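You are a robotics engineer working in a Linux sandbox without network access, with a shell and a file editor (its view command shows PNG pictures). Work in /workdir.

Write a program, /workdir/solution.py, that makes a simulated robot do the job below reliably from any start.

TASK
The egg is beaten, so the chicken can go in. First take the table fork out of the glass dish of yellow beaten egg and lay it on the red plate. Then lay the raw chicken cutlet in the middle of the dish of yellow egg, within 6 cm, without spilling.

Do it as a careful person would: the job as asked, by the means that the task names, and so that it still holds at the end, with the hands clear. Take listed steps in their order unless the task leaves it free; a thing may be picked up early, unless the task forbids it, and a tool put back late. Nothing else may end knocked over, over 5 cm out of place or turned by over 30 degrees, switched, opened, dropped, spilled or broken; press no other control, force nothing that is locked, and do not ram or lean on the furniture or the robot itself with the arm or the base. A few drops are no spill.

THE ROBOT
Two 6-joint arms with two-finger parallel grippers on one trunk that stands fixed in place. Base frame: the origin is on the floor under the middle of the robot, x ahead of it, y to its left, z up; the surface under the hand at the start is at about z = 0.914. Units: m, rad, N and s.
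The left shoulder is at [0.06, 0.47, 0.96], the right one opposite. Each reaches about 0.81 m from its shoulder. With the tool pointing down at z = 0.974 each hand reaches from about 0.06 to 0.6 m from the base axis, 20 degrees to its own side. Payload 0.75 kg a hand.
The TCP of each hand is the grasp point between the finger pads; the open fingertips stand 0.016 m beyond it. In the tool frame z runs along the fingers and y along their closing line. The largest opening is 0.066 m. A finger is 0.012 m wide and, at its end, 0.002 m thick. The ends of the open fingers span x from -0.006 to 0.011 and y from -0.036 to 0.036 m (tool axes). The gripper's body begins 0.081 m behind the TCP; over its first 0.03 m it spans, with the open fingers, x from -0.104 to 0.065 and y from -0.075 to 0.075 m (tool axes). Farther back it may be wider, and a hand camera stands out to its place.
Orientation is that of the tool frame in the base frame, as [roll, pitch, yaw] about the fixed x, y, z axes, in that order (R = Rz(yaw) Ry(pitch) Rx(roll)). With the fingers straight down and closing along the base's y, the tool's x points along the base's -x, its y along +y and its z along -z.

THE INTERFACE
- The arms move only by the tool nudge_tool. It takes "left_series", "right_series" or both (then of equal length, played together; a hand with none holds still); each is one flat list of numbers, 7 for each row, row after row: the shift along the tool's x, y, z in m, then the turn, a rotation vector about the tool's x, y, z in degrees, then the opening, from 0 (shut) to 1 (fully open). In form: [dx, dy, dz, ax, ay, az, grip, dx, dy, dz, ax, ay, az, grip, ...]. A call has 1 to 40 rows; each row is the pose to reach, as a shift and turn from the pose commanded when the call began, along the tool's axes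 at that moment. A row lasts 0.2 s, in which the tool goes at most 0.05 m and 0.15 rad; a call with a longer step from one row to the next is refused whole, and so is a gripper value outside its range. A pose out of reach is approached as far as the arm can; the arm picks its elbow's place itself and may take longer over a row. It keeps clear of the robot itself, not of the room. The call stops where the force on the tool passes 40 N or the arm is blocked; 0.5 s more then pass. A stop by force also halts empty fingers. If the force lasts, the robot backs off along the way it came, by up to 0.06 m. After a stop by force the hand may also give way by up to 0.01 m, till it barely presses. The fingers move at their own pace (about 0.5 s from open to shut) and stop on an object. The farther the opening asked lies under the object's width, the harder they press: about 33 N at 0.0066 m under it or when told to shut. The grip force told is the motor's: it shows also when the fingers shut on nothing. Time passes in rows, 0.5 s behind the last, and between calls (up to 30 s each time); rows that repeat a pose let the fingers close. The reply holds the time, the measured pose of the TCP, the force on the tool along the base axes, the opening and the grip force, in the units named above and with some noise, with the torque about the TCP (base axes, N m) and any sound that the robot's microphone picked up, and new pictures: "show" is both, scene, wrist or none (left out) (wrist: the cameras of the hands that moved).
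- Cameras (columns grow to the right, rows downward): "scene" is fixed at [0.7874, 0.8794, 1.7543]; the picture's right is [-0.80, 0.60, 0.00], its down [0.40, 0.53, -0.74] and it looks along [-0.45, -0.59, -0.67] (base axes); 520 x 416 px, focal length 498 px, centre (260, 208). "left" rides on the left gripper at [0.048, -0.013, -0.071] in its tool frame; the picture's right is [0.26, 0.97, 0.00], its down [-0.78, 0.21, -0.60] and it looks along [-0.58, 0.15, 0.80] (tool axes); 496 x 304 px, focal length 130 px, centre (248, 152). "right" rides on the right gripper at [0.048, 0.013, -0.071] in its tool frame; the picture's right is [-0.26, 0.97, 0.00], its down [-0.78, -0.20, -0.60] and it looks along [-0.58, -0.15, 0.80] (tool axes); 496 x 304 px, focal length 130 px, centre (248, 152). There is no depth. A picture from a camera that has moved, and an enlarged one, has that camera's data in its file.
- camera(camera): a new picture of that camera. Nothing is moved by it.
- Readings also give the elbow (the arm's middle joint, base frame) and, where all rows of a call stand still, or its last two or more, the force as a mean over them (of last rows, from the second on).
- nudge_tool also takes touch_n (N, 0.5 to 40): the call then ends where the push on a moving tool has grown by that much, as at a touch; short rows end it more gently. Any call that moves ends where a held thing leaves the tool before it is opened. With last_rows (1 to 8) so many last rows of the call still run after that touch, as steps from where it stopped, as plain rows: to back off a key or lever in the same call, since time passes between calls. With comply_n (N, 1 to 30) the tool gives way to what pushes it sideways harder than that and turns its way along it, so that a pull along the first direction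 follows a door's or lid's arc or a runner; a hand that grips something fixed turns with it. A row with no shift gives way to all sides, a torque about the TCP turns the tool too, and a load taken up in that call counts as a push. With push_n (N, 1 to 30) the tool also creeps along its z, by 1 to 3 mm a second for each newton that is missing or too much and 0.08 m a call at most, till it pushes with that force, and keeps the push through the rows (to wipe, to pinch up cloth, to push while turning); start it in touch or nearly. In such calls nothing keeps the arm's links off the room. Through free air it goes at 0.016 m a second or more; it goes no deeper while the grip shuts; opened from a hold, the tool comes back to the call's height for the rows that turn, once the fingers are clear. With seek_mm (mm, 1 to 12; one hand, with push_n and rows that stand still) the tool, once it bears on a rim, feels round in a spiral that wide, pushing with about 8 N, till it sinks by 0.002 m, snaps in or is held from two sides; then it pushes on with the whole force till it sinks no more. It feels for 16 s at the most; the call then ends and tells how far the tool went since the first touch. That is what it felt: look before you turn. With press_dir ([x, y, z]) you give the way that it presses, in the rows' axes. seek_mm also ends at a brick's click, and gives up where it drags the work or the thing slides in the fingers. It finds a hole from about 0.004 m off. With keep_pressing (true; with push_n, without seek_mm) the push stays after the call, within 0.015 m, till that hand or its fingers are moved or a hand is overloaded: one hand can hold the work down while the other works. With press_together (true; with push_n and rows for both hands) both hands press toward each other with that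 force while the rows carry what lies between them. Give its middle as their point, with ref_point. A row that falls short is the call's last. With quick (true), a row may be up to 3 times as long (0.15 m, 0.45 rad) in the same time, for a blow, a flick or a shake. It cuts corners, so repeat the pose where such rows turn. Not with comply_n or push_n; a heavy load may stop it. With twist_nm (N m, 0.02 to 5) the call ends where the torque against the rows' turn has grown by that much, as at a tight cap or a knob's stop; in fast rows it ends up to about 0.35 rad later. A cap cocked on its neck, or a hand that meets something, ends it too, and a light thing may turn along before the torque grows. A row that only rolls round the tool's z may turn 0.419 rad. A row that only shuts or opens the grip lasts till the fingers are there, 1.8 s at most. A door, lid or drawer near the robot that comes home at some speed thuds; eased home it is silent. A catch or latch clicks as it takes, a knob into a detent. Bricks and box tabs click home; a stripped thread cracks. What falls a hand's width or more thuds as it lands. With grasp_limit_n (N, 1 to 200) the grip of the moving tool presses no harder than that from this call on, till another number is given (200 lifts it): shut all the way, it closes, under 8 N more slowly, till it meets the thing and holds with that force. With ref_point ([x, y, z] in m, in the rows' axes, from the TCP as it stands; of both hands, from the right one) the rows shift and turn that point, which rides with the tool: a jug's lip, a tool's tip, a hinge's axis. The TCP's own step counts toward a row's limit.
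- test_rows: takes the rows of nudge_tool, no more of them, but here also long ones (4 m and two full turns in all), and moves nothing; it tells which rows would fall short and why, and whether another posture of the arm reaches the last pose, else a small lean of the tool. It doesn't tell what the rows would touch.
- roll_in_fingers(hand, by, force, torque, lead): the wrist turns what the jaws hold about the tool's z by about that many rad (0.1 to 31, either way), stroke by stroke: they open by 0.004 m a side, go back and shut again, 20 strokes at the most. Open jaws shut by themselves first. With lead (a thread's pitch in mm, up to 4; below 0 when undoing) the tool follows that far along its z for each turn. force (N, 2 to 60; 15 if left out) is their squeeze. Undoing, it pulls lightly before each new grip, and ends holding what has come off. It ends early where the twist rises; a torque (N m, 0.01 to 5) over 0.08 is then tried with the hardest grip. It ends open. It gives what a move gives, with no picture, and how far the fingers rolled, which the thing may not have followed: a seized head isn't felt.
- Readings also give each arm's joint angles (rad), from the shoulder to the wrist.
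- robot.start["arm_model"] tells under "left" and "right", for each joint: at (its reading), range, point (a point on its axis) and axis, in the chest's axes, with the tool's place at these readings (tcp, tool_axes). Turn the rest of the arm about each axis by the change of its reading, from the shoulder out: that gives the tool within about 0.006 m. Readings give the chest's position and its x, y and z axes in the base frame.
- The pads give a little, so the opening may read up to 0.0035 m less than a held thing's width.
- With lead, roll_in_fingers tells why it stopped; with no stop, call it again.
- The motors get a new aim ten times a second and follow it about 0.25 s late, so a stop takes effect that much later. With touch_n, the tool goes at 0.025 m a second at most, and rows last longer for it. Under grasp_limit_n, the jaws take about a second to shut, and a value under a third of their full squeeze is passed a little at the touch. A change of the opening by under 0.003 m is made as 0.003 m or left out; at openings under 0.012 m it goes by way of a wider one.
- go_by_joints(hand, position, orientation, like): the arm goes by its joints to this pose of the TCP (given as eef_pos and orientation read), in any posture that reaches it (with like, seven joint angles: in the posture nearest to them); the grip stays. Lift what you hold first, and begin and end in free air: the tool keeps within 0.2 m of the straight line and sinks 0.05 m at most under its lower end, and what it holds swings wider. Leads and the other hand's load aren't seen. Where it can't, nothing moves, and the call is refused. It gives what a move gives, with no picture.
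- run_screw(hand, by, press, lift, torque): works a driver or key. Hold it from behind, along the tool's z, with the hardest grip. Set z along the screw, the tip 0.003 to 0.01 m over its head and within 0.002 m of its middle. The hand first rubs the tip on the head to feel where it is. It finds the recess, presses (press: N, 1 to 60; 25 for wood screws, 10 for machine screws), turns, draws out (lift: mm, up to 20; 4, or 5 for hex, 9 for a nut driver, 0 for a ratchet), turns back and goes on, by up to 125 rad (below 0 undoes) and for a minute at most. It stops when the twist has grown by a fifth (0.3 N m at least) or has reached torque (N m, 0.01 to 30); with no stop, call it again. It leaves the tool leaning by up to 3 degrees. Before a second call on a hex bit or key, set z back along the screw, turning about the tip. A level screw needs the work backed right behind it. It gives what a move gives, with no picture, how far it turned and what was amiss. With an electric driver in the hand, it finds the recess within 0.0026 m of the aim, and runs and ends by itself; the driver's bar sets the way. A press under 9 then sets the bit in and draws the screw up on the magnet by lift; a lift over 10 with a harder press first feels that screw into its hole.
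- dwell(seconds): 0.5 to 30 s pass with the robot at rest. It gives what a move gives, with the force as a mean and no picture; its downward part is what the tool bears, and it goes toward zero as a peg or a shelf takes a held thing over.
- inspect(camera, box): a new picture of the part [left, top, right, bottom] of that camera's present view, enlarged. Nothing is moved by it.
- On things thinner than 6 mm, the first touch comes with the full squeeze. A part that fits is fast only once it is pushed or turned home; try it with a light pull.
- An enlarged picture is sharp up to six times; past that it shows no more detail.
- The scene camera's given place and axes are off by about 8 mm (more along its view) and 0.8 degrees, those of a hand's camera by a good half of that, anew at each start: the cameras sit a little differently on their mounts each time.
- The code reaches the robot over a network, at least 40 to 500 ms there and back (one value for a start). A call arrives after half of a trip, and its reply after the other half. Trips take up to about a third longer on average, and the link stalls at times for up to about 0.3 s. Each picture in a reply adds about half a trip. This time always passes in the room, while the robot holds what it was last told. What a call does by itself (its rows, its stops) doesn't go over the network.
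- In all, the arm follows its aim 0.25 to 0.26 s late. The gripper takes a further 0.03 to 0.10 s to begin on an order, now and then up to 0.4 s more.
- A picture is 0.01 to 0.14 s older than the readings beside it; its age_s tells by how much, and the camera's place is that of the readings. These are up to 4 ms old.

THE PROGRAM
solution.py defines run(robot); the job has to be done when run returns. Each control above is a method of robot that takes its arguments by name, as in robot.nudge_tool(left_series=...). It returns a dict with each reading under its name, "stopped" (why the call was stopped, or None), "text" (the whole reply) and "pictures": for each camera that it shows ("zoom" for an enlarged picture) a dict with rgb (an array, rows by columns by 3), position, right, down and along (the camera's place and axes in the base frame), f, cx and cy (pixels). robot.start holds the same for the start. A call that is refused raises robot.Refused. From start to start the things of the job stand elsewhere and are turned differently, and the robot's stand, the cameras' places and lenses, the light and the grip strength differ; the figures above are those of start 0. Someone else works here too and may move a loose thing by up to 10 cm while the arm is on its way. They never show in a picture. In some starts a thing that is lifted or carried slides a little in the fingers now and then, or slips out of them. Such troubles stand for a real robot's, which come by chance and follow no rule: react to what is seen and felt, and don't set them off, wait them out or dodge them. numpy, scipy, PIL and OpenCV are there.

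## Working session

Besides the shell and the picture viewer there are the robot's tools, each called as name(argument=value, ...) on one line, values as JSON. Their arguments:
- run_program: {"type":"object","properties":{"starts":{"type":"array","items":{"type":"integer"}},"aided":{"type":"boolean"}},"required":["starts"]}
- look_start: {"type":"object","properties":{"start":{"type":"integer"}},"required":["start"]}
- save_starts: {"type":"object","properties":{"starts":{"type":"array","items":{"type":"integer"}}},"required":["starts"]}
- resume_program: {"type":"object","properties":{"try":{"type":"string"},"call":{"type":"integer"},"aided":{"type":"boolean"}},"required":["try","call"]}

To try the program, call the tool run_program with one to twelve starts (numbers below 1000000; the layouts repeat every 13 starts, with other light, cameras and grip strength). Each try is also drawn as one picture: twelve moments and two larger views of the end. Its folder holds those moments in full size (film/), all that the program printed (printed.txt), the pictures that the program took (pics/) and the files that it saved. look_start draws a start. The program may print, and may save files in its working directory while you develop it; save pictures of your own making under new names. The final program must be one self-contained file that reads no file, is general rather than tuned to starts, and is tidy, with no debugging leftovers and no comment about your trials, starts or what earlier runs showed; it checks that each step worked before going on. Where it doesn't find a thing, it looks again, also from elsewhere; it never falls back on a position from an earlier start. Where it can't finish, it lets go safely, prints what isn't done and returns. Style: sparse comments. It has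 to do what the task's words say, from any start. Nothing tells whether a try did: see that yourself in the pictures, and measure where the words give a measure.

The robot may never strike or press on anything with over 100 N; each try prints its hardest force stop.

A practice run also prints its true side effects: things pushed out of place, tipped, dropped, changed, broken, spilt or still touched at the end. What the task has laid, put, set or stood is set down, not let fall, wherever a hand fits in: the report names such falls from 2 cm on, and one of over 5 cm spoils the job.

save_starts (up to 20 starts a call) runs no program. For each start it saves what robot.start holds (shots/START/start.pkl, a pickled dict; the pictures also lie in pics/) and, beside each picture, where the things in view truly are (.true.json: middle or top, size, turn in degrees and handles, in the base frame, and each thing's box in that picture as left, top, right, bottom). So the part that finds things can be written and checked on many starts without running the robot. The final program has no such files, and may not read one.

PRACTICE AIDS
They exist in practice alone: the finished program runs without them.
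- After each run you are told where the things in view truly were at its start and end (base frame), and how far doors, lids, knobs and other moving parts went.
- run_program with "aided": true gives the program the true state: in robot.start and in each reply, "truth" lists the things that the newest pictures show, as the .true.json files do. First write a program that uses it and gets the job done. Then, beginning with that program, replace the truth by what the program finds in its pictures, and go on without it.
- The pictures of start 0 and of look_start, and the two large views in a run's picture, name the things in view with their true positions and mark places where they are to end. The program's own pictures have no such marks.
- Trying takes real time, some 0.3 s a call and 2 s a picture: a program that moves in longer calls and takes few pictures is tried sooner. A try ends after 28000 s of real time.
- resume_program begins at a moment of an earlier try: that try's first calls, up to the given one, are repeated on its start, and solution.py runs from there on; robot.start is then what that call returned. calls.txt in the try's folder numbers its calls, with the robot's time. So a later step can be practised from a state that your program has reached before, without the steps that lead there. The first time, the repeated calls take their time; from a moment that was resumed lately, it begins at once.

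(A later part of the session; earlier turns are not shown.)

View /workdir/view/a.png

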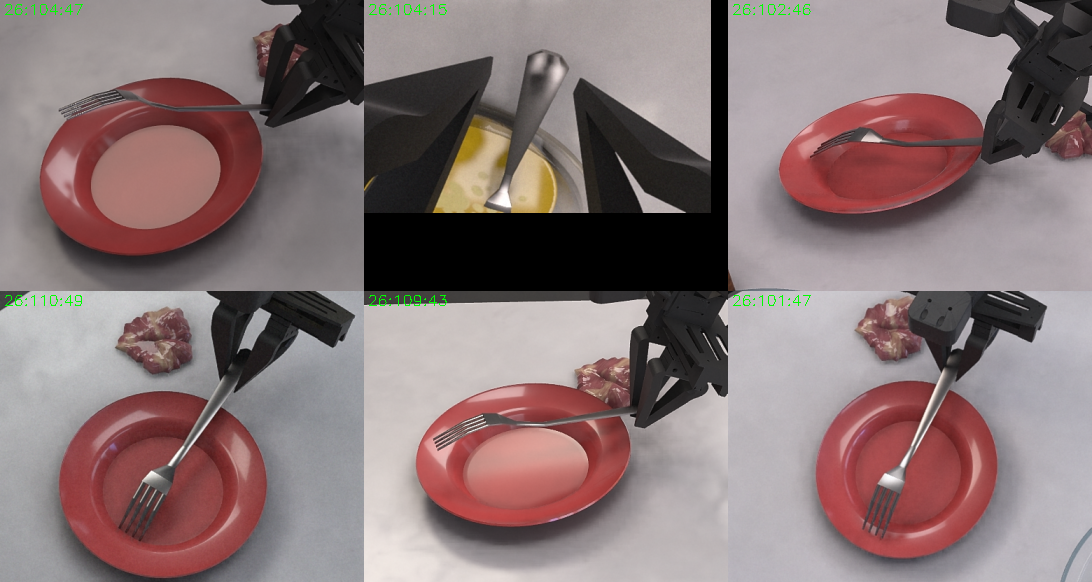

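```bash
cd /workdir; wc -l dev/p*.py; cat dev/p1_base.py dev/p3_arm.py
```

```text
   91 dev/p1_base.py
  367 dev/p2_vision.py
  230 dev/p3_arm.py
  217 dev/p4_plan.py
  394 dev/p5_job.py
 1299 total
"""Lays the fork from the egg dish on the red plate, then lays the cutlet in the middle of the egg."""
import contextlib
import itertools
import math
from functools import cached_property, lru_cache

import cv2
import numpy as np
from scipy.optimize import least_squares
from scipy.spatial.transform import Rotation

TOP = 0.914
UP = np.array([0.0, 0.0, 1.0])
WORK_AREA = np.array([[0.2, -0.42], [0.72, 0.58]])
FRONT_EDGE = 0.325
BACK_ROW, BACK_ROW_TOP = 0.655, 0.975
BOTTLE_GAP, BOTTLE_TOP = 0.22, 1.125

# Round things: the circle that is seen (radius, height, the slant of view at which the side below it shows)
# and the upper surface by radius.
EGG = (0.1055, 0.9275, 0.45)
PLATE = (0.09, 0.942, 1.3)
DISH_SHAPE = ([0, 0.105, 0.116, 0.138, 0.1385], [0.919, 0.919, 0.965, 0.965, TOP])
PLATE_SHAPE = ([0, 0.052, 0.062, 0.09, 0.0905], [0.9205, 0.9205, 0.933, 0.943, TOP])
DISH_TOP = 0.966

# The fork, x from the handle to the tines and z out of its back: x, half width, z.
FORK = np.array([[-0.101, 0.004, -0.005], [-0.097, 0.008, -0.005], [0.010, 0.0032, -0.003],
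                 [0.035, 0.0035, 0.002], [0.053, 0.0108, 0.007], [0.066, 0.0122, 0.007],
                 [0.080, 0.0118, 0.003], [0.100, 0.0108, -0.005]])

FINGER_TIP = 0.016
FULL_OPENING = 0.066
FORK_OPENING = 0.036
FORK_MATCH, SURE_FORK_MATCH = 0.18, 0.34
CUTLET_FORCE, CUTLET_FOLD = 6, 0.034
HELD_WIDTH = {"fork": (0.001, 0.027), "cutlet": (0.006, 0.045)}
PARK_HEIGHT = 1.17
HOVER, VIEW_HEIGHT = 0.045, 0.1
CLEARANCE = 0.035
LEG = 0.035
COST_LIMIT = 40
ROUNDS = 14


class Trouble(Exception):
    """A step did not work out; the job looks again and retries."""


class Slip(Trouble):
    """The held thing has left the fingers."""


def turn(vector):
    return Rotation.from_rotvec(vector).as_matrix()


def angle_between(a, b):
    return Rotation.from_matrix(a @ b.T).magnitude()


def wrap(angle):
    return (angle + math.pi) % (2 * math.pi) - math.pi


def bearing(vector):
    return math.atan2(vector[1], vector[0])


def level(angle):
    return np.array([math.cos(angle), math.sin(angle), 0.0])


def at(point, z):
    return np.array([point[0], point[1], z])


def apart(a, b):
    return math.hypot(a[0] - b[0], a[1] - b[1])


def facing(yaw, lean=0.0):
    """Tool axes with the fingers down and leaning toward yaw; the hand camera looks that way too."""
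    return turn(yaw * UP) @ turn([0, math.pi - lean, 0])


def ring(centre, radius, z, count=120):
    a = np.linspace(0, 2 * math.pi, count, endpoint=False)
    return np.stack([centre[0] + radius * np.cos(a), centre[1] + radius * np.sin(a), np.full(count, z)], 1)


def split_turn(axes):
    """Tool axes as a yaw and a lean from pointing straight down."""
    off = axes @ facing(0).T
    _, _, z, w = Rotation.from_matrix(off).as_quat()
    yaw = 2 * math.atan2(z, w)
    return yaw, Rotation.from_matrix(turn(-yaw * UP) @ off).as_rotvec()


def between(start, end):
    """Poses from start to end, close enough together for one row each."""
    rotation = Rotation.from_matrix(end[1] @ start[1].T).as_rotvec()
    count = math.ceil(max(np.linalg.norm(end[0] - start[0]) / 0.049, np.linalg.norm(rotation) / 0.148, 0.1))
    return [(start[0] + (end[0] - start[0]) * k / count, turn(rotation * k / count) @ start[1])
            for k in range(1, count + 1)]


def zoom_box(view, points):
    """A box of the view that holds the points, in the picture's proportions."""
    size = np.array(view.rgb.shape[1::-1], float)
    uv = np.clip(view.project(points), 0, size)
    low, high = uv.min(0), uv.max(0)
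    extent = size * np.clip(((high - low) / size).max() + 0.04, 0.18, 1)
    corner = np.clip((low + high - extent) / 2, 0, size - extent)
    return [int(v) for v in np.r_[corner, corner + extent]]


class Arm:
    """One arm. Poses are the readings, corrected by what its camera has shown of their error."""

    REACH = 0.572
    FRICTION = np.array([0.0025, 0.018, 0.009, 0.004, 0.005, 0.004])

    def __init__(self, robot, readings, side):
        self.robot, self.readings, self.side = robot, readings, side
        model = readings["arm_model"][side]
        points = np.array(model["point"])
        self.shoulder = points[1] + readings["chest position"]
        self.upper = np.linalg.norm(points[3] - points[1])
        self.fore = np.linalg.norm(points[5] - points[3])
        self.hand = np.linalg.norm(model["tcp"] - points[5])
        self.grip = 1.0
        self.tilt, self.levelled = np.eye(3), False
        self.aim = self.read_pose()
        self.sag = np.array([0, -0.005, -0.002, 0, -0.002, 0])
        self.first_view = View(readings["pictures"][side])
        self.camera_place = self.axes.T @ (self.first_view.place - self.tcp)
        self.camera_axes = self.axes.T @ self.first_view.axes
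        self.mount, self.mount_match = fit_mount(self.first_view, self.tcp, self.axes, self.opening)
        self.mount_match = min(self.mount_match, 0.6)

    def read_pose(self):
        angles = self.readings[self.side + "_orientation"]
        return np.array(self.readings[self.side + "_eef_pos"]), Rotation.from_euler("xyz", angles).as_matrix()

    @property
    def tcp(self):
        return self.read_pose()[0]

    @property
    def axes(self):
        return self.tilt @ self.read_pose()[1]

    @property
    def pose(self):
        return self.tcp, self.axes

    @property
    def opening(self):
        return self.readings[self.side + "_opening"]

    @property
    def squeeze(self):
        return self.readings[self.side + "_grasp_force"]

    def links(self, tcp, axes):
        """The wrist's place from the shoulder, the forearm's direction and the elbow's axis."""
        wrist = tcp - self.hand * axes[..., 2] - self.shoulder
        reach = np.linalg.norm(wrist, axis=-1, keepdims=True)
        out = wrist * [1, 1, 0] / np.linalg.norm(wrist[..., :2], axis=-1, keepdims=True)
        drop = np.arccos(np.minimum((reach ** 2 + self.fore ** 2 - self.upper ** 2) / (2 * reach * self.fore), 0.995))
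        slope = np.arcsin(wrist[..., 2:] / reach) - drop
        return wrist, out * np.cos(slope) + UP * np.sin(slope), np.cross(UP, out)

    def posture(self, tcp, axes):
        """Distance of the wrist from the shoulder, forearm roll, wrist bend and wrist roll."""
        wrist, forearm, side = self.links(tcp, axes)
        x, y, z = ((forearm * axes[..., k]).sum(-1) for k in range(3))
        across, below = ((way * axes[..., 2]).sum(-1) for way in (side, np.cross(side, forearm)))
        return np.linalg.norm(wrist, axis=-1), np.arctan2(across, below), np.arccos(z.clip(-1, 1)), np.arctan2(y, -x)

    def jacobian(self, tcp, axes):
        wrist, forearm, side = self.links(tcp, axes)
        bend = np.cross(forearm, axes[:, 2])
        spins = np.array([UP, side, side, forearm, bend / np.linalg.norm(bend), axes[:, 2]])
        places = self.shoulder + np.array([0 * wrist, 0 * wrist, wrist - self.fore * forearm, wrist, wrist, wrist])
        return np.hstack([np.cross(spins, tcp - places), spins]).T

    def joint_steps(self, start, end):
        change = np.r_[end[0] - start[0], Rotation.from_matrix(end[1] @ start[1].T).as_rotvec()]
        return np.linalg.solve(self.jacobian(*start), change)

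    def strain(self, tcp, axes):
        """Zero for an easy pose, about one at a limit of the arm and steeply more past it."""
        reach, forearm, bend, roll = self.posture(tcp, axes)
        shares = np.array([(reach - 0.5) / (self.REACH - 0.5), (0.3 - reach) / 0.08, (abs(forearm) - 0.8) / 0.9,
                           (0.8 - bend) / 0.45, (bend - 1.85) / 0.22, (abs(roll) - 2.4) / 0.45]).clip(0)
        return (shares ** 2 + 100 * (shares - 1).clip(0)).sum(0)

    def route(self, first, last, pace, pivot=np.zeros(3)):
        """Poses that take the pivot (tool axes) straight there, turning the way the wrist allows."""
        (yaw0, lean0), (yaw1, lean1) = split_turn(first[1]), split_turn(last[1])
        start, end = first[0] + first[1] @ pivot, last[0] + last[1] @ pivot
        short, routes = wrap(yaw1 - yaw0), []
        for swing in (short, short - math.copysign(2 * math.pi, short)):
            rotation = abs(swing) + np.linalg.norm(lean1 - lean0)
            waist = abs(wrap(bearing(end - self.shoulder) - bearing(start - self.shoulder)))
            travel = np.linalg.norm(end - start) + rotation * np.linalg.norm(pivot)
            count = math.ceil(max(travel / pace, rotation / min(pace * 4, 0.135), waist / 0.07, 0.1) * 1.25 + 0.4)
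            ramp = np.minimum(np.minimum(np.arange(count), np.arange(count)[::-1]) + 1, max(count / 5, 1))
            share = np.r_[0, np.cumsum(ramp) / ramp.sum()][:, None]
            axes = turn((yaw0 + share * swing) * UP) @ turn(lean0 + share * (lean1 - lean0)) @ facing(0)
            tcps = start + share * (end - start) - axes @ pivot
            routes.append([(self.within_reach(*pose), pose[1]) for pose in zip(tcps[1:], axes[1:])])
            if np.abs(np.diff(self.posture(tcps, axes)[3])).max() < 3:
                return routes[-1]
        return routes[0]

    def within_reach(self, tcp, axes):
        wrist = tcp - self.hand * axes[:, 2] - self.shoulder
        spare = math.sqrt((self.REACH + 0.012) ** 2 - wrist[2] ** 2) - math.hypot(*wrist[:2])
        return tcp + level(bearing(wrist)) * min(spare, 0)

    def send(self, aims, **options):
        tcp, axes = self.aim
        rows = [np.r_[axes.T @ (p - tcp), Rotation.from_matrix(axes.T @ a).as_rotvec(degrees=True), self.grip]
                for p, a in aims]
        series = {self.side + "_series": [float(v) for v in np.ravel(rows)]}
        reply = self.robot.nudge_tool(show="none", **series, **options)
        self.readings.update(reply)
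        fell_short = any("out of reach" in key for key in reply)
        self.aim = self.read_pose() if reply["stopped"] or fell_short else aims[-1]
        if reply["stopped"]:
            kind = Slip if "left the tool" in reply["stopped"] else Trouble
            raise kind(f"the {self.side} arm {reply['stopped']}")

    def play(self, poses, **options):
        """Follows the poses, aiming each joint ahead by what friction and sag take away."""
        last = self.read_pose()
        lead = self.joint_steps(last, self.aim)
        aims, run = [self.aim], np.zeros(6)
        for tcp, axes in poses:
            pose = tcp, self.tilt.T @ axes
            step = self.joint_steps(last, pose)
            run = np.where(run * step > 0, run + step, step)
            lead = np.where(np.abs(run) > 0.002, self.sag + np.sign(run) * self.FRICTION, lead)
            ahead = self.jacobian(*pose) @ lead
            aims += between(aims[-1], (pose[0] + ahead[:3], turn(ahead[3:]) @ pose[1]))
            last = pose
        for first in range(1, len(aims), 40):
            self.send(aims[first:first + 40], **options)
        found = self.joint_steps(self.read_pose(), self.aim)
        if np.abs(step).max() < 0.05:
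            self.sag += 0.7 * (np.abs(run) > 0.002) * np.clip(found - lead, -0.01, 0.01)
            self.sag = np.clip(self.sag, -self.FRICTION - 0.006, self.FRICTION + 0.006)
        if _VERBOSE: print('   err',((self.tcp-poses[-1][0])*1000).round(1),'run',run.round(3),'found',found.round(3)) #D

    def move(self, tcp, axes=None, pace=0.04, within=0.008, tries=3):
        """Goes straight there, then makes up for what the soft joints have left over."""
        axes = self.axes if axes is None else axes
        tcp = self.within_reach(np.asarray(tcp, float), axes)
        for _ in range(tries):
            if np.linalg.norm(self.tcp - tcp) < within and angle_between(self.axes, axes) < 0.03 + 3 * within:
                break
            self.play(self.route(self.pose, (tcp, axes), pace))

    def descend(self, tcp, axes):
        """Lines up over the pose while sinking, so that the joints keep their direction, then goes down on it."""
        for height in (0.028, 0.025, 0.022, 0.02):
            above = self.within_reach(tcp + height * UP, axes)
            self.play(self.route(self.pose, (above, axes), 0.012))
            if apart(self.tcp, above) < 0.0025 and angle_between(self.axes, axes) < 0.04:
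                break
        self.play(self.route(self.pose, (self.within_reach(tcp, axes), axes), 0.007))

    def relax(self):
        """Stops pressing on what the tool may have met."""
        tcp, axes = self.read_pose()
        ahead = self.jacobian(tcp, axes) @ self.sag
        self.send(between(self.aim, (tcp + ahead[:3], turn(ahead[3:]) @ axes)))

    def set_grip(self, width, force=None, rows=1):
        self.grip = width / FULL_OPENING
        self.send([self.aim] * rows, **({"grasp_limit_n": force} if force else {}))

    def mounted(self, view):
        """Puts the view's camera where it truly is, and gives the tool's pose for it."""
        axes = view.axes @ self.camera_axes.T
        tcp = view.place - axes @ self.camera_place
        axes = self.tilt @ axes
        view.place, view.axes = tcp + axes @ (self.camera_place + self.mount), axes @ self.camera_axes
        return tcp, axes

    def look(self, points):
        """An enlarged view of the points from the hand's camera."""
        whole = self.first_view
        whole.place, whole.axes = self.tcp + self.axes @ self.camera_place, self.axes @ self.camera_axes
        tips = self.tcp + np.array([[x, y, 0.01] for x in (-0.02, 0.02) for y in (-0.05, 0.05)]) @ self.axes.T
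        box = zoom_box(whole, np.vstack([points, tips]))
        view = View(self.robot.inspect(camera=self.side, box=box)["pictures"]["zoom"])
        tcp, axes = self.mounted(view)
        if self.mount_match < 0.8 and self.opening > 0.06:
            view.place = view.place - axes @ self.mount
            mount, match = fit_mount(view, tcp, axes, self.opening)
            if match > self.mount_match:
                self.mount, self.mount_match = mount, match
            view.place = view.place + axes @ self.mount
        view.hidden = hand_mask(view, tcp, axes, self.opening)
        view.pivot, view.arm = tcp, self
        return view

    def level_on(self, view, colour, centre, disc):
        """Finds the disc in the view and learns from it how the hand is truly tilted. Gives its centre or None."""
        slack = 0.02 if self.levelled else 0.06
        fit = fit_disc(view, colour, centre, disc, [slack, slack, 0.001])
        if fit is None:
            return None
        self.tilt, self.levelled = fit[1] @ self.tilt, True
        return fit[0]
```

```bash
cd /workdir; cat dev/p4_plan.py
```

```text
def hand_points(opening):
    """Fingertips and the rest of the hand in the tool frame."""
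    def corners(xs, ys, z):
        return [[x, side * y, z] for x in xs for y in ys for side in (-1, 1)]

    rest = corners((-0.012, 0.018), [opening / 2 + 0.016], -0.025) + corners((-0.04, 0.04), [0.04], -0.2)
    for z in (-0.081, -0.12):
        rest += corners((-0.04, 0.01, 0.065), (0.025, 0.075), z) + corners([-0.104], [0.035], z)
    return np.array(corners((-0.005, 0.006), (0.004, opening / 2 + 0.002), FINGER_TIP)), np.array(rest)


def placed(tcp, axes, points):
    return tcp[..., None, :] + points @ np.swapaxes(axes, -1, -2)


class Counter:
    """Where the things were last seen, and what that leaves free."""

    def __init__(self):
        self.dish = self.plate = self.cutlet = self.fork = None
        self.fork_laid = False
        self.left_end = WORK_AREA[1, 1]

    def ground(self, points, margin=0.0):
        return ground(points, self.dish, self.plate, margin)

    def at_rest(self, poses):
        return at_rest(poses, self.dish, self.plate)

    def headroom(self, points, margin):
        """Height of the points over everything, with the bottles to the left and the dishes at the back."""
        left = (points[..., 1] - self.left_end) * 10 + TOP
        back = (points[..., 0] - BACK_ROW) * 10 + TOP
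        floor = np.maximum(np.minimum(left, BOTTLE_TOP), np.minimum(back, BACK_ROW_TOP))
        if self.fork_laid:
            along, across, _ = np.moveaxis((points - self.fork[:3]) @ turn(self.fork[3] * UP), -1, 0)
            over_fork = (np.abs(along) < 0.105 + margin) & (np.abs(across) < 0.012 + margin)
            floor = np.maximum(floor, over_fork * (self.fork[2] + 0.01))
        elif self.cutlet is not None:
            over_cutlet = np.linalg.norm(points[..., :2] - self.cutlet, axis=-1) < 0.04 + margin
            floor = np.maximum(floor, over_cutlet * (TOP + 0.02))
        return (points[..., 2] - np.maximum(floor, self.ground(points, margin))).min(-1)

    def hand_room(self, tcp, axes, opening):
        """Room under the fingertips, and under the rest of the hand."""
        tips, rest = hand_points(opening)
        return self.headroom(placed(tcp, axes, tips), 0.007), self.headroom(placed(tcp, axes, rest), 0.015) - 0.012

    def from_cutlet(self, points):
        """How near the points come to the cutlet's middle."""
        if self.cutlet is None:
            return np.ones(points.shape[:-2])
        return np.linalg.norm(points[..., :2] - self.cutlet, axis=-1).min(-1)

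    def is_bare(self, points):
        """Whether all the points lie over bare counter, well inside its front edge."""
        bare = (self.ground(points, 0.025) <= TOP) & (points[..., 0] > FRONT_EDGE) & (points[..., 0] < BACK_ROW - 0.03)
        return bare.all(-1) & (self.from_cutlet(points) > 0.07)


def grasp_costs(counter, tcp, axes, opening, most_raised):
    """What each tool pose costs for lack of room, and how far it has to be raised for the fingertips to stay free."""
    tips, rest = counter.hand_room(tcp, axes, opening)
    raised = (-tips).clip(0)
    return 4 * (raised / most_raised) ** 2 + 5000 * ((raised - most_raised).clip(0) + (-rest - raised).clip(0)), raised


class ForkPlan:
    """The cheapest way of the fork to the plate, by way of the bare counter where one grip can't reach.

    A hold is the tool's pose in the fork's frame. Held near its end, the fork may arrive with the tines tipped up,
    for they sink once the grip is light; that lets the hand lean toward a far plate.
    """

    BITE = 0.012
    RELAY_COST = 12

    def __init__(self, counter, arms):
        self.counter, self.arms = counter, arms
        self.roll = math.pi * (math.cos(counter.fork[5]) < 0)
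        spots, leans, flips = np.array(list(itertools.product(
            (-0.078, -0.066, -0.045, -0.02, 0.005, 0.024), np.radians(range(-45, 50, 5)), (0, math.pi)))).T
        axes = np.array([facing(0, lean) @ turn(flip * UP) for lean, flip in zip(leans, flips)])
        self.holds = fork_line(spots) * [1, 1, math.cos(self.roll)] - axes[..., 2] * (FINGER_TIP - self.BITE), axes
        at_palm = ((SPINE - self.holds[0][:, None]) @ axes)[..., 2].min(1) < -0.055
        self.liking = 1.3 * leans ** 2 + np.select([spots < -0.07, spots > -0.06], [1.5, 3]) + 0.2 * flips + 1000 * at_palm
        back, yaw, self.tips = np.array(list(itertools.product(
            (0.012, 0.028, 0.04), np.radians(range(0, 360, 10)), np.radians(range(-24, 50, 12))))).T
        self.poses = counter.at_rest([[*(counter.plate - b * level(y)[:2]), 0, y, 0, self.roll] for b, y in zip(back, yaw)])
        crowding = 2 * ((0.1 - counter.from_cutlet(on_fork(self.poses, SPINE))).clip(0) / 0.04) ** 2
        self.onward = crowding + 60 * np.abs(back - 0.028) + np.where(self.tips > 0, 1.5 + 5 * self.tips ** 2, 60 * self.tips ** 2)
        self.laying, self.rolls, _ = self.rate(self.poses, self.tips, self.holds, 0.016)
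        self.relayed = False

    def allow_relay(self):
        """Adds places on the bare counter, from where a second grip takes the fork on."""
        aside = np.array([[x, y, 0, yaw, 0, self.roll] for x in np.arange(0.35, 0.56, 0.025)
                          for y in np.arange(-0.15, 0.17, 0.015) for yaw in np.radians(range(0, 360, 15))])
        aside = aside[self.counter.is_bare(on_fork(aside, SPINE))]
        self.relayed = True
        if len(aside):
            aside = self.counter.at_rest(aside[::len(aside) // 600 + 1])
            tips = np.zeros(len(aside))
            costs, rolls, _ = self.rate(aside, tips, self.holds, 0.0125)
            rest = self.liking + (self.laying + self.onward[:, None]).min(1, keepdims=True)
            from_dish = np.linalg.norm(on_fork(aside, SPINE)[:, 1, :2] - self.counter.dish, axis=1)
            crowding = ((0.22 - from_dish).clip(0) / 0.025) ** 2
            self.onward = np.r_[self.onward, self.RELAY_COST + crowding + (costs + rest).min((0, 2))]
            self.poses, self.tips = np.vstack([self.poses, aside]), np.r_[self.tips, tips]
            self.laying, self.rolls = np.hstack([self.laying, costs]), np.hstack([self.rolls, rolls])

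    def rate(self, poses, tips, holds, most_raised):
        """Costs and wrist rolls by arm, fork pose and hold, and the tool poses, raised to keep the fingertips free."""
        frames = upright(poses)
        tcp = placed(poses[:, :3], frames, holds[0])
        axes = (frames @ turn(np.outer(tips, [0, -1, 0])))[:, None] @ holds[1]
        costs, raised = grasp_costs(self.counter, tcp, axes, FORK_OPENING, most_raised)
        costs = costs + 1000 * np.outer(tips > 0, holds[0][:, 0] > -0.074)
        rolls = np.array([arm.posture(tcp, axes)[3] for arm in self.arms])
        return costs + [arm.strain(tcp, axes) for arm in self.arms], rolls, (tcp + raised[..., None] * UP, axes)

    def pick(self, favourite=None):
        """The cost, the choice (arm first), the tool pose with which to take the fork, and the hold that it gives."""
        fork = self.counter.fork
        costs, rolls, (tcp, axes) = self.rate(fork[None], np.zeros(1), self.holds, 0.0125)
        turning = 0.15 * (self.rolls - rolls) ** 2
        total = costs[:, 0] + self.liking + (self.laying + self.onward[:, None] + turning).min(1)
        if favourite is not None:
            total[favourite] -= 1
        choice = np.unravel_index(total.argmin(), total.shape)
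        if total[choice] > self.RELAY_COST + 3 and not self.relayed:
            self.allow_relay()
            return self.pick(favourite)
        tcp, axes, frame = tcp[0, choice[1]], axes[0, choice[1]], upright(fork)
        return total[choice], choice, (tcp, axes), (frame.T @ (tcp - fork[:3]), frame.T @ axes)

    def lay(self, arm, hold):
        """The tool pose for laying the fork down."""
        costs, rolls, (tcp, axes) = self.rate(self.poses, self.tips, [part[None] for part in hold], 0.016)
        turning = 0.15 * (rolls - arm.posture(*arm.pose)[3]) ** 2
        total = (costs + turning)[self.arms.index(arm), :, 0] + self.onward
        best = total.argmin()
        if total[best] > self.RELAY_COST + 6 and not self.relayed:
            self.allow_relay()
            return self.lay(arm, hold)
        self.total, self.best = total[best], best #D
        return tcp[best, 0] + 0.005 * UP, axes[best, 0]


def cutlet_grasp(counter, arm, outline):
    """Cost and tool pose of the best pinch through the cutlet's middle, with both fingertips equally low."""
    middle, options = middle_of(outline), []
    for yaw in np.radians(np.arange(0, 360, 5)):
        ahead, across = level(yaw), level(yaw + math.pi / 2)
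        along, aside = (outline - middle) @ ahead[:2], (outline - middle) @ across[:2]
        for shift in (-0.005, 0, 0.005):
            chord = aside[np.abs(along - shift) < 0.005]
            spot = at(middle, 0) + ahead * shift + across * (chord.max() + chord.min()) / 2
            spot[2] = counter.ground(spot) + 0.001
            cost = (max(np.ptp(chord) - 0.063, 0) / 0.01) ** 2 + 40 * abs(shift)
            for lean in np.radians(np.arange(0, 50, 5)):
                axes = facing(yaw, lean)
                tcp = spot - axes[:, 2] * FINGER_TIP + 0.005 * math.sin(lean) * UP
                options.append((cost + 2 * lean ** 2, tcp, axes))
    liking, tcp, axes = (np.array(part) for part in zip(*options))
    costs, raised = grasp_costs(counter, tcp, axes, FULL_OPENING, 0.008)
    total = costs + arm.strain(tcp, axes) + liking + 0.15 * np.linalg.norm(axes - arm.axes, axis=(1, 2))
    best = total.argmin()
    return total[best], (tcp[best] + raised[best] * UP, axes[best])


def cutlet_place(counter, arms, arm):
    """Where the fingertips set the cutlet down, and the tool pose: in the egg, or else where the other arm reaches."""
    yaw, lean = split_turn(arm.axes)[0], math.acos(min(-arm.axes[2, 2], 1))
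    spots = [at(counter.dish, DISH_SHAPE[1][0] + 0.004)]
    spots += [spot for spot in np.array(list(itertools.product(np.arange(0.36, 0.5, 0.02), np.arange(-0.1, 0.14, 0.02),
                                                               [TOP + 0.002])))
              if counter.headroom(ring(spot, 0.06, TOP), 0.02) >= 0]
    options = []
    for spot, swing, tip in itertools.product(spots, (-0.9, -0.45, 0, 0.45, 0.9), np.linspace(0, 0.7, 5)):
        axes = facing(bearing(spot - arm.shoulder) + swing, tip)
        cost = 4 * (tip - min(lean, 0.35)) ** 2 + 0.15 * wrap(split_turn(axes)[0] - yaw) ** 2
        if spot is not spots[0]:
            cost += 10 + 30 * max(apart(spot, each.shoulder) for each in arms)
        options.append((cost, spot, spot - axes[:, 2] * FINGER_TIP + 0.012 * tip * UP, axes))
    liking, spots, tcp, axes = (np.array(part) for part in zip(*options))
    costs, raised = grasp_costs(counter, tcp, axes, FULL_OPENING, 0.01)
    best = (costs + arm.strain(tcp, axes) + liking).argmin()
    return spots[best], (tcp[best] + raised[best] * UP, axes[best])


def find_way(counter, arm, goal, pace, load=None):
    """The easiest of a few ways to the goal that keep the hand and its load (tool axes) off everything."""
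    start = arm.pose
    pivot = np.zeros(3) if load is None else load.mean(0)
    first, last = (tcp + axes @ pivot for tcp, axes in (start, goal))
    ways = [[goal]]
    for spot, rise in itertools.product((first, (first + last) / 2, last, at(counter.dish - [0.02, 0.09], 0)),
                                        (0, 0.025, 0.05, 0.12)):
        spot = at(spot, max(first[2], last[2]) + rise)
        stops = [(at(first, spot[2]), start[1]), (spot, start[1]), (spot, goal[1]), (at(last, spot[2]), goal[1])]
        ways.append([(point - axes @ pivot, axes) for point, axes in stops] + [goal])
    best = math.inf, None
    for stops in ways:
        poses = [pose for leg in zip([start] + stops, stops) for pose in arm.route(*leg, pace, pivot)]
        tcp, axes = (np.array(part) for part in zip(*poses))
        tips, rest = counter.hand_room(tcp, axes, arm.opening)
        room = np.minimum(tips - 0.008, rest)
        cost = pace * (1 + 0.3 * arm.strain(tcp, axes)).sum() + 1000 * (-room).clip(0).max()
        if load is not None:
            lack = (CLEARANCE - counter.headroom(placed(tcp, axes, load), 0.015)).clip(0)
            cost += 2e5 * pace * (lack ** 2).sum()
        best = min(best, (cost, poses), key=lambda option: option[0])
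    counter.way = best[0], len(best[1]) #D
    return best[1]
```

```bash
cd /workdir; cat dev/p5_job.py
```

```text
class Job:
    """Looks, moves and checks, step by step."""

    SWEEP = [np.array([x, y]) for y in (0.08, 0.27, -0.11, 0.46, -0.3) for x in (0.36, 0.55)]

    def __init__(self, robot):
        self.robot, self.readings = robot, dict(robot.start)
        self.scene, self.scene_shift = View(robot.start["pictures"]["scene"]), np.zeros(3)
        self.arms = [Arm(robot, self.readings, side) for side in ("left", "right")]
        self.counter = Counter()
        self.load = {}
        self.troubles = self.misses = 0
        self.cutlet_laid = False
        self.not_set_down = set()
        self.doubted = None

    @property
    def cost_limit(self):
        """After setbacks a tighter or more strained pose is accepted."""
        return COST_LIMIT * min(1 + self.troubles / 2, 3)

    def park(self, spared=None):
        for arm in self.arms:
            home = at(arm.shoulder + [0.17, 0, 0], PARK_HEIGHT)
            if arm is not spared and np.linalg.norm(arm.tcp - home) > 0.04:
                above = arm.within_reach(at(arm.tcp, PARK_HEIGHT), arm.axes), arm.axes
                arm.play(arm.route(arm.pose, above, 0.048) + arm.route(above, (home, facing(0)), 0.048))

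    def travel(self, arm, tcp, axes, pace=0.04):
        self.park(arm)
        arm.play(find_way(self.counter, arm, (tcp, axes), pace, self.load.get(arm)))
        arm.move(tcp, axes, within=0.012, tries=1)

    def scene_view(self, spot, radius):
        box = zoom_box(self.scene, ring(spot, radius, 0.95) - self.scene_shift)
        view = View(self.robot.inspect(camera="scene", box=box)["pictures"]["zoom"])
        view.place = view.pivot = view.place + self.scene_shift
        return view

    def free_scene_view(self, spot, radius):
        self.park()
        return self.scene_view(spot, radius)

    def hand_view(self, spot, radius, arm=None):
        """A view from above, by the hand that gets there best unless one is named."""
        arm = arm or min(self.arms, key=lambda a: apart(a.shoulder, spot) - 0.15 * (a is self.arms[0]))
        yaw = bearing(at(spot, 0) - arm.shoulder)
        axes = facing(yaw)
        tcp = arm.within_reach(at(spot, 1.14 if spot[1] < 0.4 else PARK_HEIGHT) - 0.03 * level(yaw), axes)
        self.park(arm)
        above = at(arm.tcp, max(arm.tcp[2], tcp[2])), arm.axes
        arm.play(arm.route(arm.pose, above, 0.048) + arm.route(above, (tcp, axes), 0.048))
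        return arm.look(ring(spot, radius, 0.94))

    def viewpoints(self, *likely, hand_first=False):
        """Spots with a way to view each: the likely ones first, then the whole counter."""
        cameras = [self.free_scene_view, self.hand_view][::-1 if hand_first else 1]
        for spots in ([spot for spot in likely if spot is not None], self.SWEEP):
            for camera, spot in itertools.product(cameras, spots):
                yield spot[:2], camera

    def sight(self, view, name, reach=0.14):
        """Finds the dish or the plate in a view, also where it has been moved to within the reach."""
        colour, disc = (view.yellow, EGG) if name == "dish" else (view.red, PLATE)
        known = getattr(self.counter, name)
        for guess in (known, spot_disc(view, colour, disc)):
            if guess is None or known is not None and apart(guess, known) > reach:
                continue
            if view.arm:
                centre = view.arm.level_on(view, colour, guess, disc)
            else:
                fit = fit_disc(view, colour, guess, disc, [0.001, 0.001, 0.002 if self.scene_shift.any() else 0.012])
                centre = fit and fit[0]
            if centre is not None:
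                setattr(self.counter, name, centre)
                dbg(self, f'sight {name} True', view.arm) #D
                return True
        dbg(self, f'sight {name} False', view.arm) #D
        return False

    def sight_near(self, view, spot, reach):
        for name in ("dish", "plate"):
            if apart(getattr(self.counter, name), spot) < reach:
                self.sight(view, name)

    def sight_past_load(self, arm, name):
        """Finds the dish or the plate under a hand that carries something; else the scene camera does."""
        centre = getattr(self.counter, name)
        if not self.sight(arm.look(ring(centre, 0.18, 0.935)), name):
            self.sight(self.scene_view(centre, 0.25), name)

    def survey(self):
        """Finds the dish and the plate anew, and the cutlet if it shows."""
        counter, missing = self.counter, ["dish", "plate"]
        for spot, camera in self.viewpoints(WORK_AREA.mean(0)):
            view = camera(spot, 0.45)
            missing = [name for name in missing if not self.sight(view, name, 0.14 if view.arm else 1)]
            if not missing:
                counter.left_end = min(counter.left_end, counter.dish[1] + BOTTLE_GAP)
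                outline = find_cutlet(view, spot, 0.5, counter.dish, counter.plate)
                if outline is not None:
                    counter.cutlet = middle_of(outline)
                dbg(self, 'survey') #D
                return
        raise Trouble(f"the {missing[0]} was not found")

    def line_up(self):
        """Learns how the left hand truly stands, and brings the scene camera in line with it."""
        counter = self.counter
        close = self.hand_view(counter.dish, 0.17, self.arms[0])
        far = self.scene_view(counter.dish, 0.2)
        from_afar = counter.dish if self.sight(far, "dish") else None
        if not self.sight(close, "dish"):
            raise Trouble("the hand's camera did not find the dish")
        if from_afar is not None:
            self.scene_shift = far.place - self.scene.place + at(counter.dish - from_afar, 0)
        self.sight(self.scene_view(counter.plate, 0.2), "plate")

    def find_fork(self):
        counter = self.counter
        roll = 0.0 if counter.fork is None else counter.fork[5]
        in_dish = counter.fork is not None and apart(counter.fork, counter.dish) < EGG[0]
        for spot, camera in self.viewpoints(counter.fork, counter.dish, hand_first=in_dish != (self.troubles % 3 == 2)):
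            for _ in range(3):
                view = camera(spot, 0.22)
                self.sight_near(view, spot, 0.18)
                finder = ForkFinder(view, counter.dish, counter.plate, ring(spot, 0.05, 0.95, 4))
                pose, match = finder.search(spot, 0.135, likely_roll=roll)
                dbg(self, f'find_fork {pose} {match:.2f}', view.arm) #D
                if match < FORK_MATCH:
                    break
                if apart(pose, spot) < 0.115:
                    if view.arm or match > SURE_FORK_MATCH or counter.fork_laid and apart(pose, counter.fork) < 0.02:
                        counter.fork = pose
                        return
                    camera = self.hand_view
                spot = pose[:2]
        raise Trouble("the fork was not found")

    def sight_fork(self, arm):
        """Finds the fork again from close by. If it does not show, its place has to be confirmed from above."""
        counter, fork = self.counter, self.counter.fork
        view = arm.look(np.vstack([on_fork(fork, fork_line([-0.11, 0.11], side)) for side in (-4, 4)]))
        self.sight_near(view, fork, 0.15)
        finder = ForkFinder(view, counter.dish, counter.plate, on_fork(fork, SPINE))
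        yaws = fork[3] + np.add.outer([0, math.pi], np.arange(-0.3, 0.3, 0.04)).ravel()
        pose, match = finder.search(fork, 0.04, yaws, fork[5])
        dbg(self, f'sight_fork {pose} {match:.2f} seen {view.sees(on_fork(pose, SPINE)).mean():.2f}', arm) #D
        if match > 0.03 + 0.25 * view.sees(on_fork(pose, SPINE)).mean():
            if counter.ground(pose[:3]) <= TOP:
                # A low view along the bare counter tells little about the place lengthwise.
                along = level(pose[3])
                pose[:3] -= along * np.clip(0.6 * (pose - fork)[:3] @ along, -0.015, 0.015)
            counter.fork = pose
        elif self.doubted is None or apart(self.doubted, fork) > 0.02:
            self.doubted = fork[:2].copy()
            raise Trouble("the fork does not show where it was")

    def take_fork(self):
        """Gives the arm that holds the fork, and the tool's pose in the fork's frame."""
        counter, choice, arm = self.counter, None, None
        for _ in range(5):
            plan = ForkPlan(counter, self.arms)
            cost, choice, (tcp, axes), hold = plan.pick(choice)
            dbg(self, f'plan {choice[0]} {cost:.1f} hold {hold[0]} beta {math.degrees(math.asin(hold[1][0,2])):.0f} flip {choice[1]%2}') #D
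            if cost > self.cost_limit:
                raise Trouble("no hand can take the fork and reach the plate")
            camera_height = (hold[0] + hold[1] @ self.arms[choice[0]].camera_place)[2] + HOVER
            hover = tcp + HOVER * UP + max(VIEW_HEIGHT - camera_height, 0) / hold[1][2, 2] * axes[:, 2]
            if arm is self.arms[choice[0]] and apart(arm.tcp, hover) < 0.03 and angle_between(arm.axes, axes) < 0.25:
                break
            arm = self.arms[choice[0]]
            if not arm.levelled:
                self.sight(self.hand_view(counter.plate, 0.13, arm), "plate")
            self.travel(arm, hover, axes)
            self.sight_fork(arm)
        else:
            raise Trouble("the fork's place stays unsure")
        arm.grip = (FORK_OPENING + 0.008) / FULL_OPENING
        arm.descend(tcp - (0.002 + 0.003 * (self.misses % 3)) * UP, axes)
        arm.look(on_fork(counter.fork, fork_line([-0.11, 0.11]))) #D
        dbg(self, f'at grasp {tcp} {arm.tcp}', arm) #D
        arm.set_grip(0, 200, rows=4)
        dbg(self, f'shut {arm.opening}', arm) #D
        self.check_grip(arm, "fork")
        self.load[arm] = (SPINE - hold[0]) @ hold[1]
        return arm, hold

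    def check_grip(self, arm, name):
        least, most = HELD_WIDTH[name]
        if not least < arm.opening < most:
            self.misses += 1
            raise Trouble(f"the {name} is not between the fingers")
        self.not_set_down.add(name)

    def way_up(self, arm):
        """Poses that lift the load over everything near it."""
        rise = CLEARANCE - self.counter.headroom(placed(*arm.pose, self.load[arm]), 0.12)
        return arm.route(arm.pose, (arm.tcp + max(rise, 0.02) * UP, arm.axes), 0.013)

    def carry_fork(self, arm, poses, trail):
        """Goes in short legs, which it adds to the trail; gives False as soon as the fork has slid.

        The handle tapers, so a slide shows in the opening.
        """
        width, squeeze = arm.opening, arm.squeeze
        tines = [placed(*pose, self.load[arm])[-1] for pose in [arm.pose] + poses]
        legs = np.cumsum(np.linalg.norm(np.diff(tines, axis=0), axis=1)) // LEG
        for leg in np.unique(legs):
            trail.append([pose for pose, each in zip(poses, legs) if each == leg])
            arm.play(trail[-1])
            if not width - 0.001 < arm.opening < width + 0.0004 or arm.squeeze < squeeze / 2:
                return False
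            width = min(width, arm.opening)
        return True

    def after_slide(self, arm, hold, trail):
        """Gives the new hold. Over the dish the fork is set back and gripped anew; past it, it may have drooped."""
        dbg(self, f'slid_fork {arm.opening} {arm.squeeze} leg {len(trail)}', arm) #D
        arm.set_grip(0, rows=4)
        if apart(placed(*trail[-2][-1], self.load[arm])[-1], self.counter.dish) < DISH_SHAPE[0][2]:
            arm.set_grip(0, 4)
            arm.play([pose for leg in trail for pose in leg][::-1])
            del trail[1:]
            arm.set_grip(0, 200, rows=4)
            dbg(self, f'back_fork {arm.opening}', arm) #D
            self.check_grip(arm, "fork")
            return hold
        tines = arm.axes @ self.load[arm][-1]
        length = np.linalg.norm(tines)
        droop = math.asin(min((arm.tcp[2] - TOP) / length, 1)) + math.asin(tines[2] / length)
        hold = hold[0], turn([0, -droop, 0]) @ hold[1]
        self.load[arm] = (SPINE - hold[0]) @ hold[1]
        return hold

    def lay_fork(self, arm, hold):
        trail, sighted = [[(arm.tcp + 0.004 * UP, arm.axes)]], False
        steady = self.carry_fork(arm, self.way_up(arm), trail)
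        for _ in range(8):
            if not steady:
                hold = self.after_slide(arm, hold, trail)
                steady = self.carry_fork(arm, self.way_up(arm), trail)
                continue
            plan = ForkPlan(self.counter, self.arms)
            tcp, axes = plan.lay(arm, hold)
            dbg(self, f'lay {plan.poses[plan.best]} tip {math.degrees(plan.tips[plan.best]):.0f} {plan.total:.1f}') #D
            if sighted and apart(arm.tcp, tcp) < 0.04 and angle_between(arm.axes, axes) < 0.3:
                break
            way = find_way(self.counter, arm, (tcp + HOVER * UP, axes), 0.014, self.load[arm])
            sighted = steady = self.carry_fork(arm, way, trail)
            if steady:
                self.sight_past_load(arm, "plate")
        else:
            raise Trouble("the fork did not reach the plate")
        arm.descend(tcp, axes)
        self.check_grip(arm, "fork")
        self.not_set_down.discard("fork")
        for force in (5, 3, 1):
            arm.set_grip(0, force, rows=7)
            dbg(self, f'pivot_fork {force} {arm.squeeze} {arm.opening}', arm) #D
        self.scene_view(plan.poses[plan.best], 0.13) #D
        dbg(self, f'at lay {tcp} {arm.tcp} {arm.opening}', arm) #D
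        self.let_go(arm, FORK_OPENING)

    def let_go(self, arm, width):
        """Opens the fingers gently and rises; notes where to look for what they held."""
        if arm in self.load:
            spot = placed(*arm.pose, self.load.pop(arm)).mean(0)[:2]
            if self.counter.fork_laid:
                self.counter.cutlet = spot
            else:
                self.counter.fork[:2] = spot
        for share in (0.25, 0.6, 1.0):
            arm.set_grip(arm.opening + share * max(width - arm.opening, 0))
        arm.move(arm.tcp + 0.07 * UP, pace=0.02, within=0.02, tries=1)
        arm.grip = 1.0

    def find_cutlet(self):
        counter = self.counter
        for spot, camera in self.viewpoints(counter.cutlet, counter.dish, hand_first=self.troubles % 3 == 2):
            view = camera(spot, 0.2)
            self.sight_near(view, spot, 0.12)
            outline = find_cutlet(view, spot, 0.15, counter.dish, counter.plate)
            if outline is not None:
                counter.cutlet = middle_of(outline)
                dbg(self, 'find_cutlet', view.arm) #D
                return outline
        raise Trouble("the cutlet was not found")

    def take_cutlet(self, outline):
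        """Gives the arm that holds the cutlet, and how much sooner than reckoned its fingertips met the counter."""
        counter, arm = self.counter, None
        for _ in range(5):
            options = [(*cutlet_grasp(counter, each, outline), each) for each in self.arms]
            cost, (tcp, axes), chosen = min(options, key=lambda option: option[0] + 0.4 * COST_LIMIT * (
                option[2] is not min(self.arms, key=lambda each: apart(each.shoulder, counter.dish))))
            dbg(self, f'cutlet plan {chosen.side} {cost:.1f} {np.degrees(np.r_[split_turn(axes)])}') #D
            if cost > self.cost_limit:
                raise Trouble("the cutlet is out of reach")
            if arm is chosen and apart(arm.tcp, tcp) < 0.025 and angle_between(arm.axes, axes) < 0.3:
                break
            arm = chosen
            if not arm.levelled:
                self.sight(self.hand_view(counter.plate, 0.13, arm), "plate")
            self.travel(arm, tcp + HOVER * UP, axes)
            view = arm.look(ring(counter.cutlet, 0.08, TOP))
            outline = find_cutlet(view, counter.cutlet, 0.04, counter.dish, counter.plate)
            if outline is None:
                raise Trouble("the cutlet is no longer where it was")
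            counter.cutlet = middle_of(outline)
            dbg(self, 'sight_cutlet', arm) #D
        else:
            raise Trouble("the cutlet's place stays unsure")
        arm.descend(tcp - 0.002 * (self.misses % 3) * UP, axes)
        arm.look(ring(counter.cutlet, 0.06, TOP)) #D
        dbg(self, f'at cutlet {tcp} {arm.tcp}', arm) #D
        arm.relax()
        with contextlib.suppress(Slip):
            arm.set_grip(CUTLET_FOLD, 2 * CUTLET_FORCE, rows=4)
        dbg(self, f'fold {arm.opening} {arm.squeeze} {arm.tcp}', arm) #D
        arm.set_grip(0, CUTLET_FORCE, rows=7)
        stopped_short = np.clip(arm.tcp[2] - tcp[2], 0, 0.008)
        underside = ring(counter.cutlet, 0.045, counter.ground(tcp) - 0.003, 8)
        self.check_grip(arm, "cutlet")
        self.load[arm] = (underside - arm.tcp) @ arm.axes
        arm.play(self.way_up(arm))
        self.check_grip(arm, "cutlet")
        return arm, stopped_short

    def lay_cutlet(self, arm, stopped_short):
        counter = self.counter
        for look in range(5):
            spot, (tcp, axes) = cutlet_place(counter, self.arms, arm)
            if look and apart(arm.tcp, tcp) < 0.03:
                break
            self.travel(arm, at(tcp, tcp[2] + DISH_TOP + 0.04 - spot[2]), axes, pace=0.03)
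            self.sight_past_load(arm, "dish")
        arm.descend(tcp + stopped_short * UP, axes)
        self.check_grip(arm, "cutlet")
        self.not_set_down.discard("cutlet")
        self.scene_view(spot, 0.13) #D
        dbg(self, f'at egg {tcp} {arm.tcp} {arm.opening}', arm) #D
        self.let_go(arm, FULL_OPENING)

    def recover(self, slipped=False):
        """Sets down what a hand still holds, opens both and draws them back."""
        for arm in self.arms:
            if arm in self.load and not slipped:
                points = np.vstack([self.load[arm], hand_points(arm.opening)[0]])
                drop = self.counter.headroom(placed(*arm.pose, points), 0.003)
                with contextlib.suppress(Trouble):
                    arm.move(arm.tcp - max(drop - 0.003, 0) * UP, pace=0.012, within=0.004, tries=1)
            if arm.grip < 1:
                self.let_go(arm, FULL_OPENING)
        self.park()

    def step(self):
        """Looks how things stand and works at the first thing that is not done."""
        counter = self.counter
        self.survey()
        if not self.arms[0].levelled:
            self.line_up()
        self.find_fork()
        if self.troubles > ROUNDS / 2:
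            self.not_set_down.clear()
        counter.fork_laid = apart(counter.fork, counter.plate) < 0.06 and "fork" not in self.not_set_down
        if not counter.fork_laid:
            self.lay_fork(*self.take_fork())
            return
        outline = self.find_cutlet()
        self.cutlet_laid = apart(counter.cutlet, counter.dish) < 0.04 and "cutlet" not in self.not_set_down
        if not self.cutlet_laid:
            self.lay_cutlet(*self.take_cutlet(outline))


def run(robot):
    job = Job(robot)
    for _ in range(ROUNDS):
        try:
            job.step()
        except (Trouble, robot.Refused) as trouble:
            print(f"Looking again: {trouble}")
            dbg(job, f'TROUBLE {trouble}') #D
            job.troubles += 1
            with contextlib.suppress(Trouble, robot.Refused):
                job.recover(isinstance(trouble, Slip))
        if job.counter.fork_laid and job.cutlet_laid:
            break
    with contextlib.suppress(Trouble, robot.Refused):
        job.recover()
    if not job.counter.fork_laid:
        print("Not done: the fork is not known to lie on the red plate.")
    if not job.cutlet_laid:
        print("Not done: the cutlet is not known to lie in the middle of the egg.")
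```

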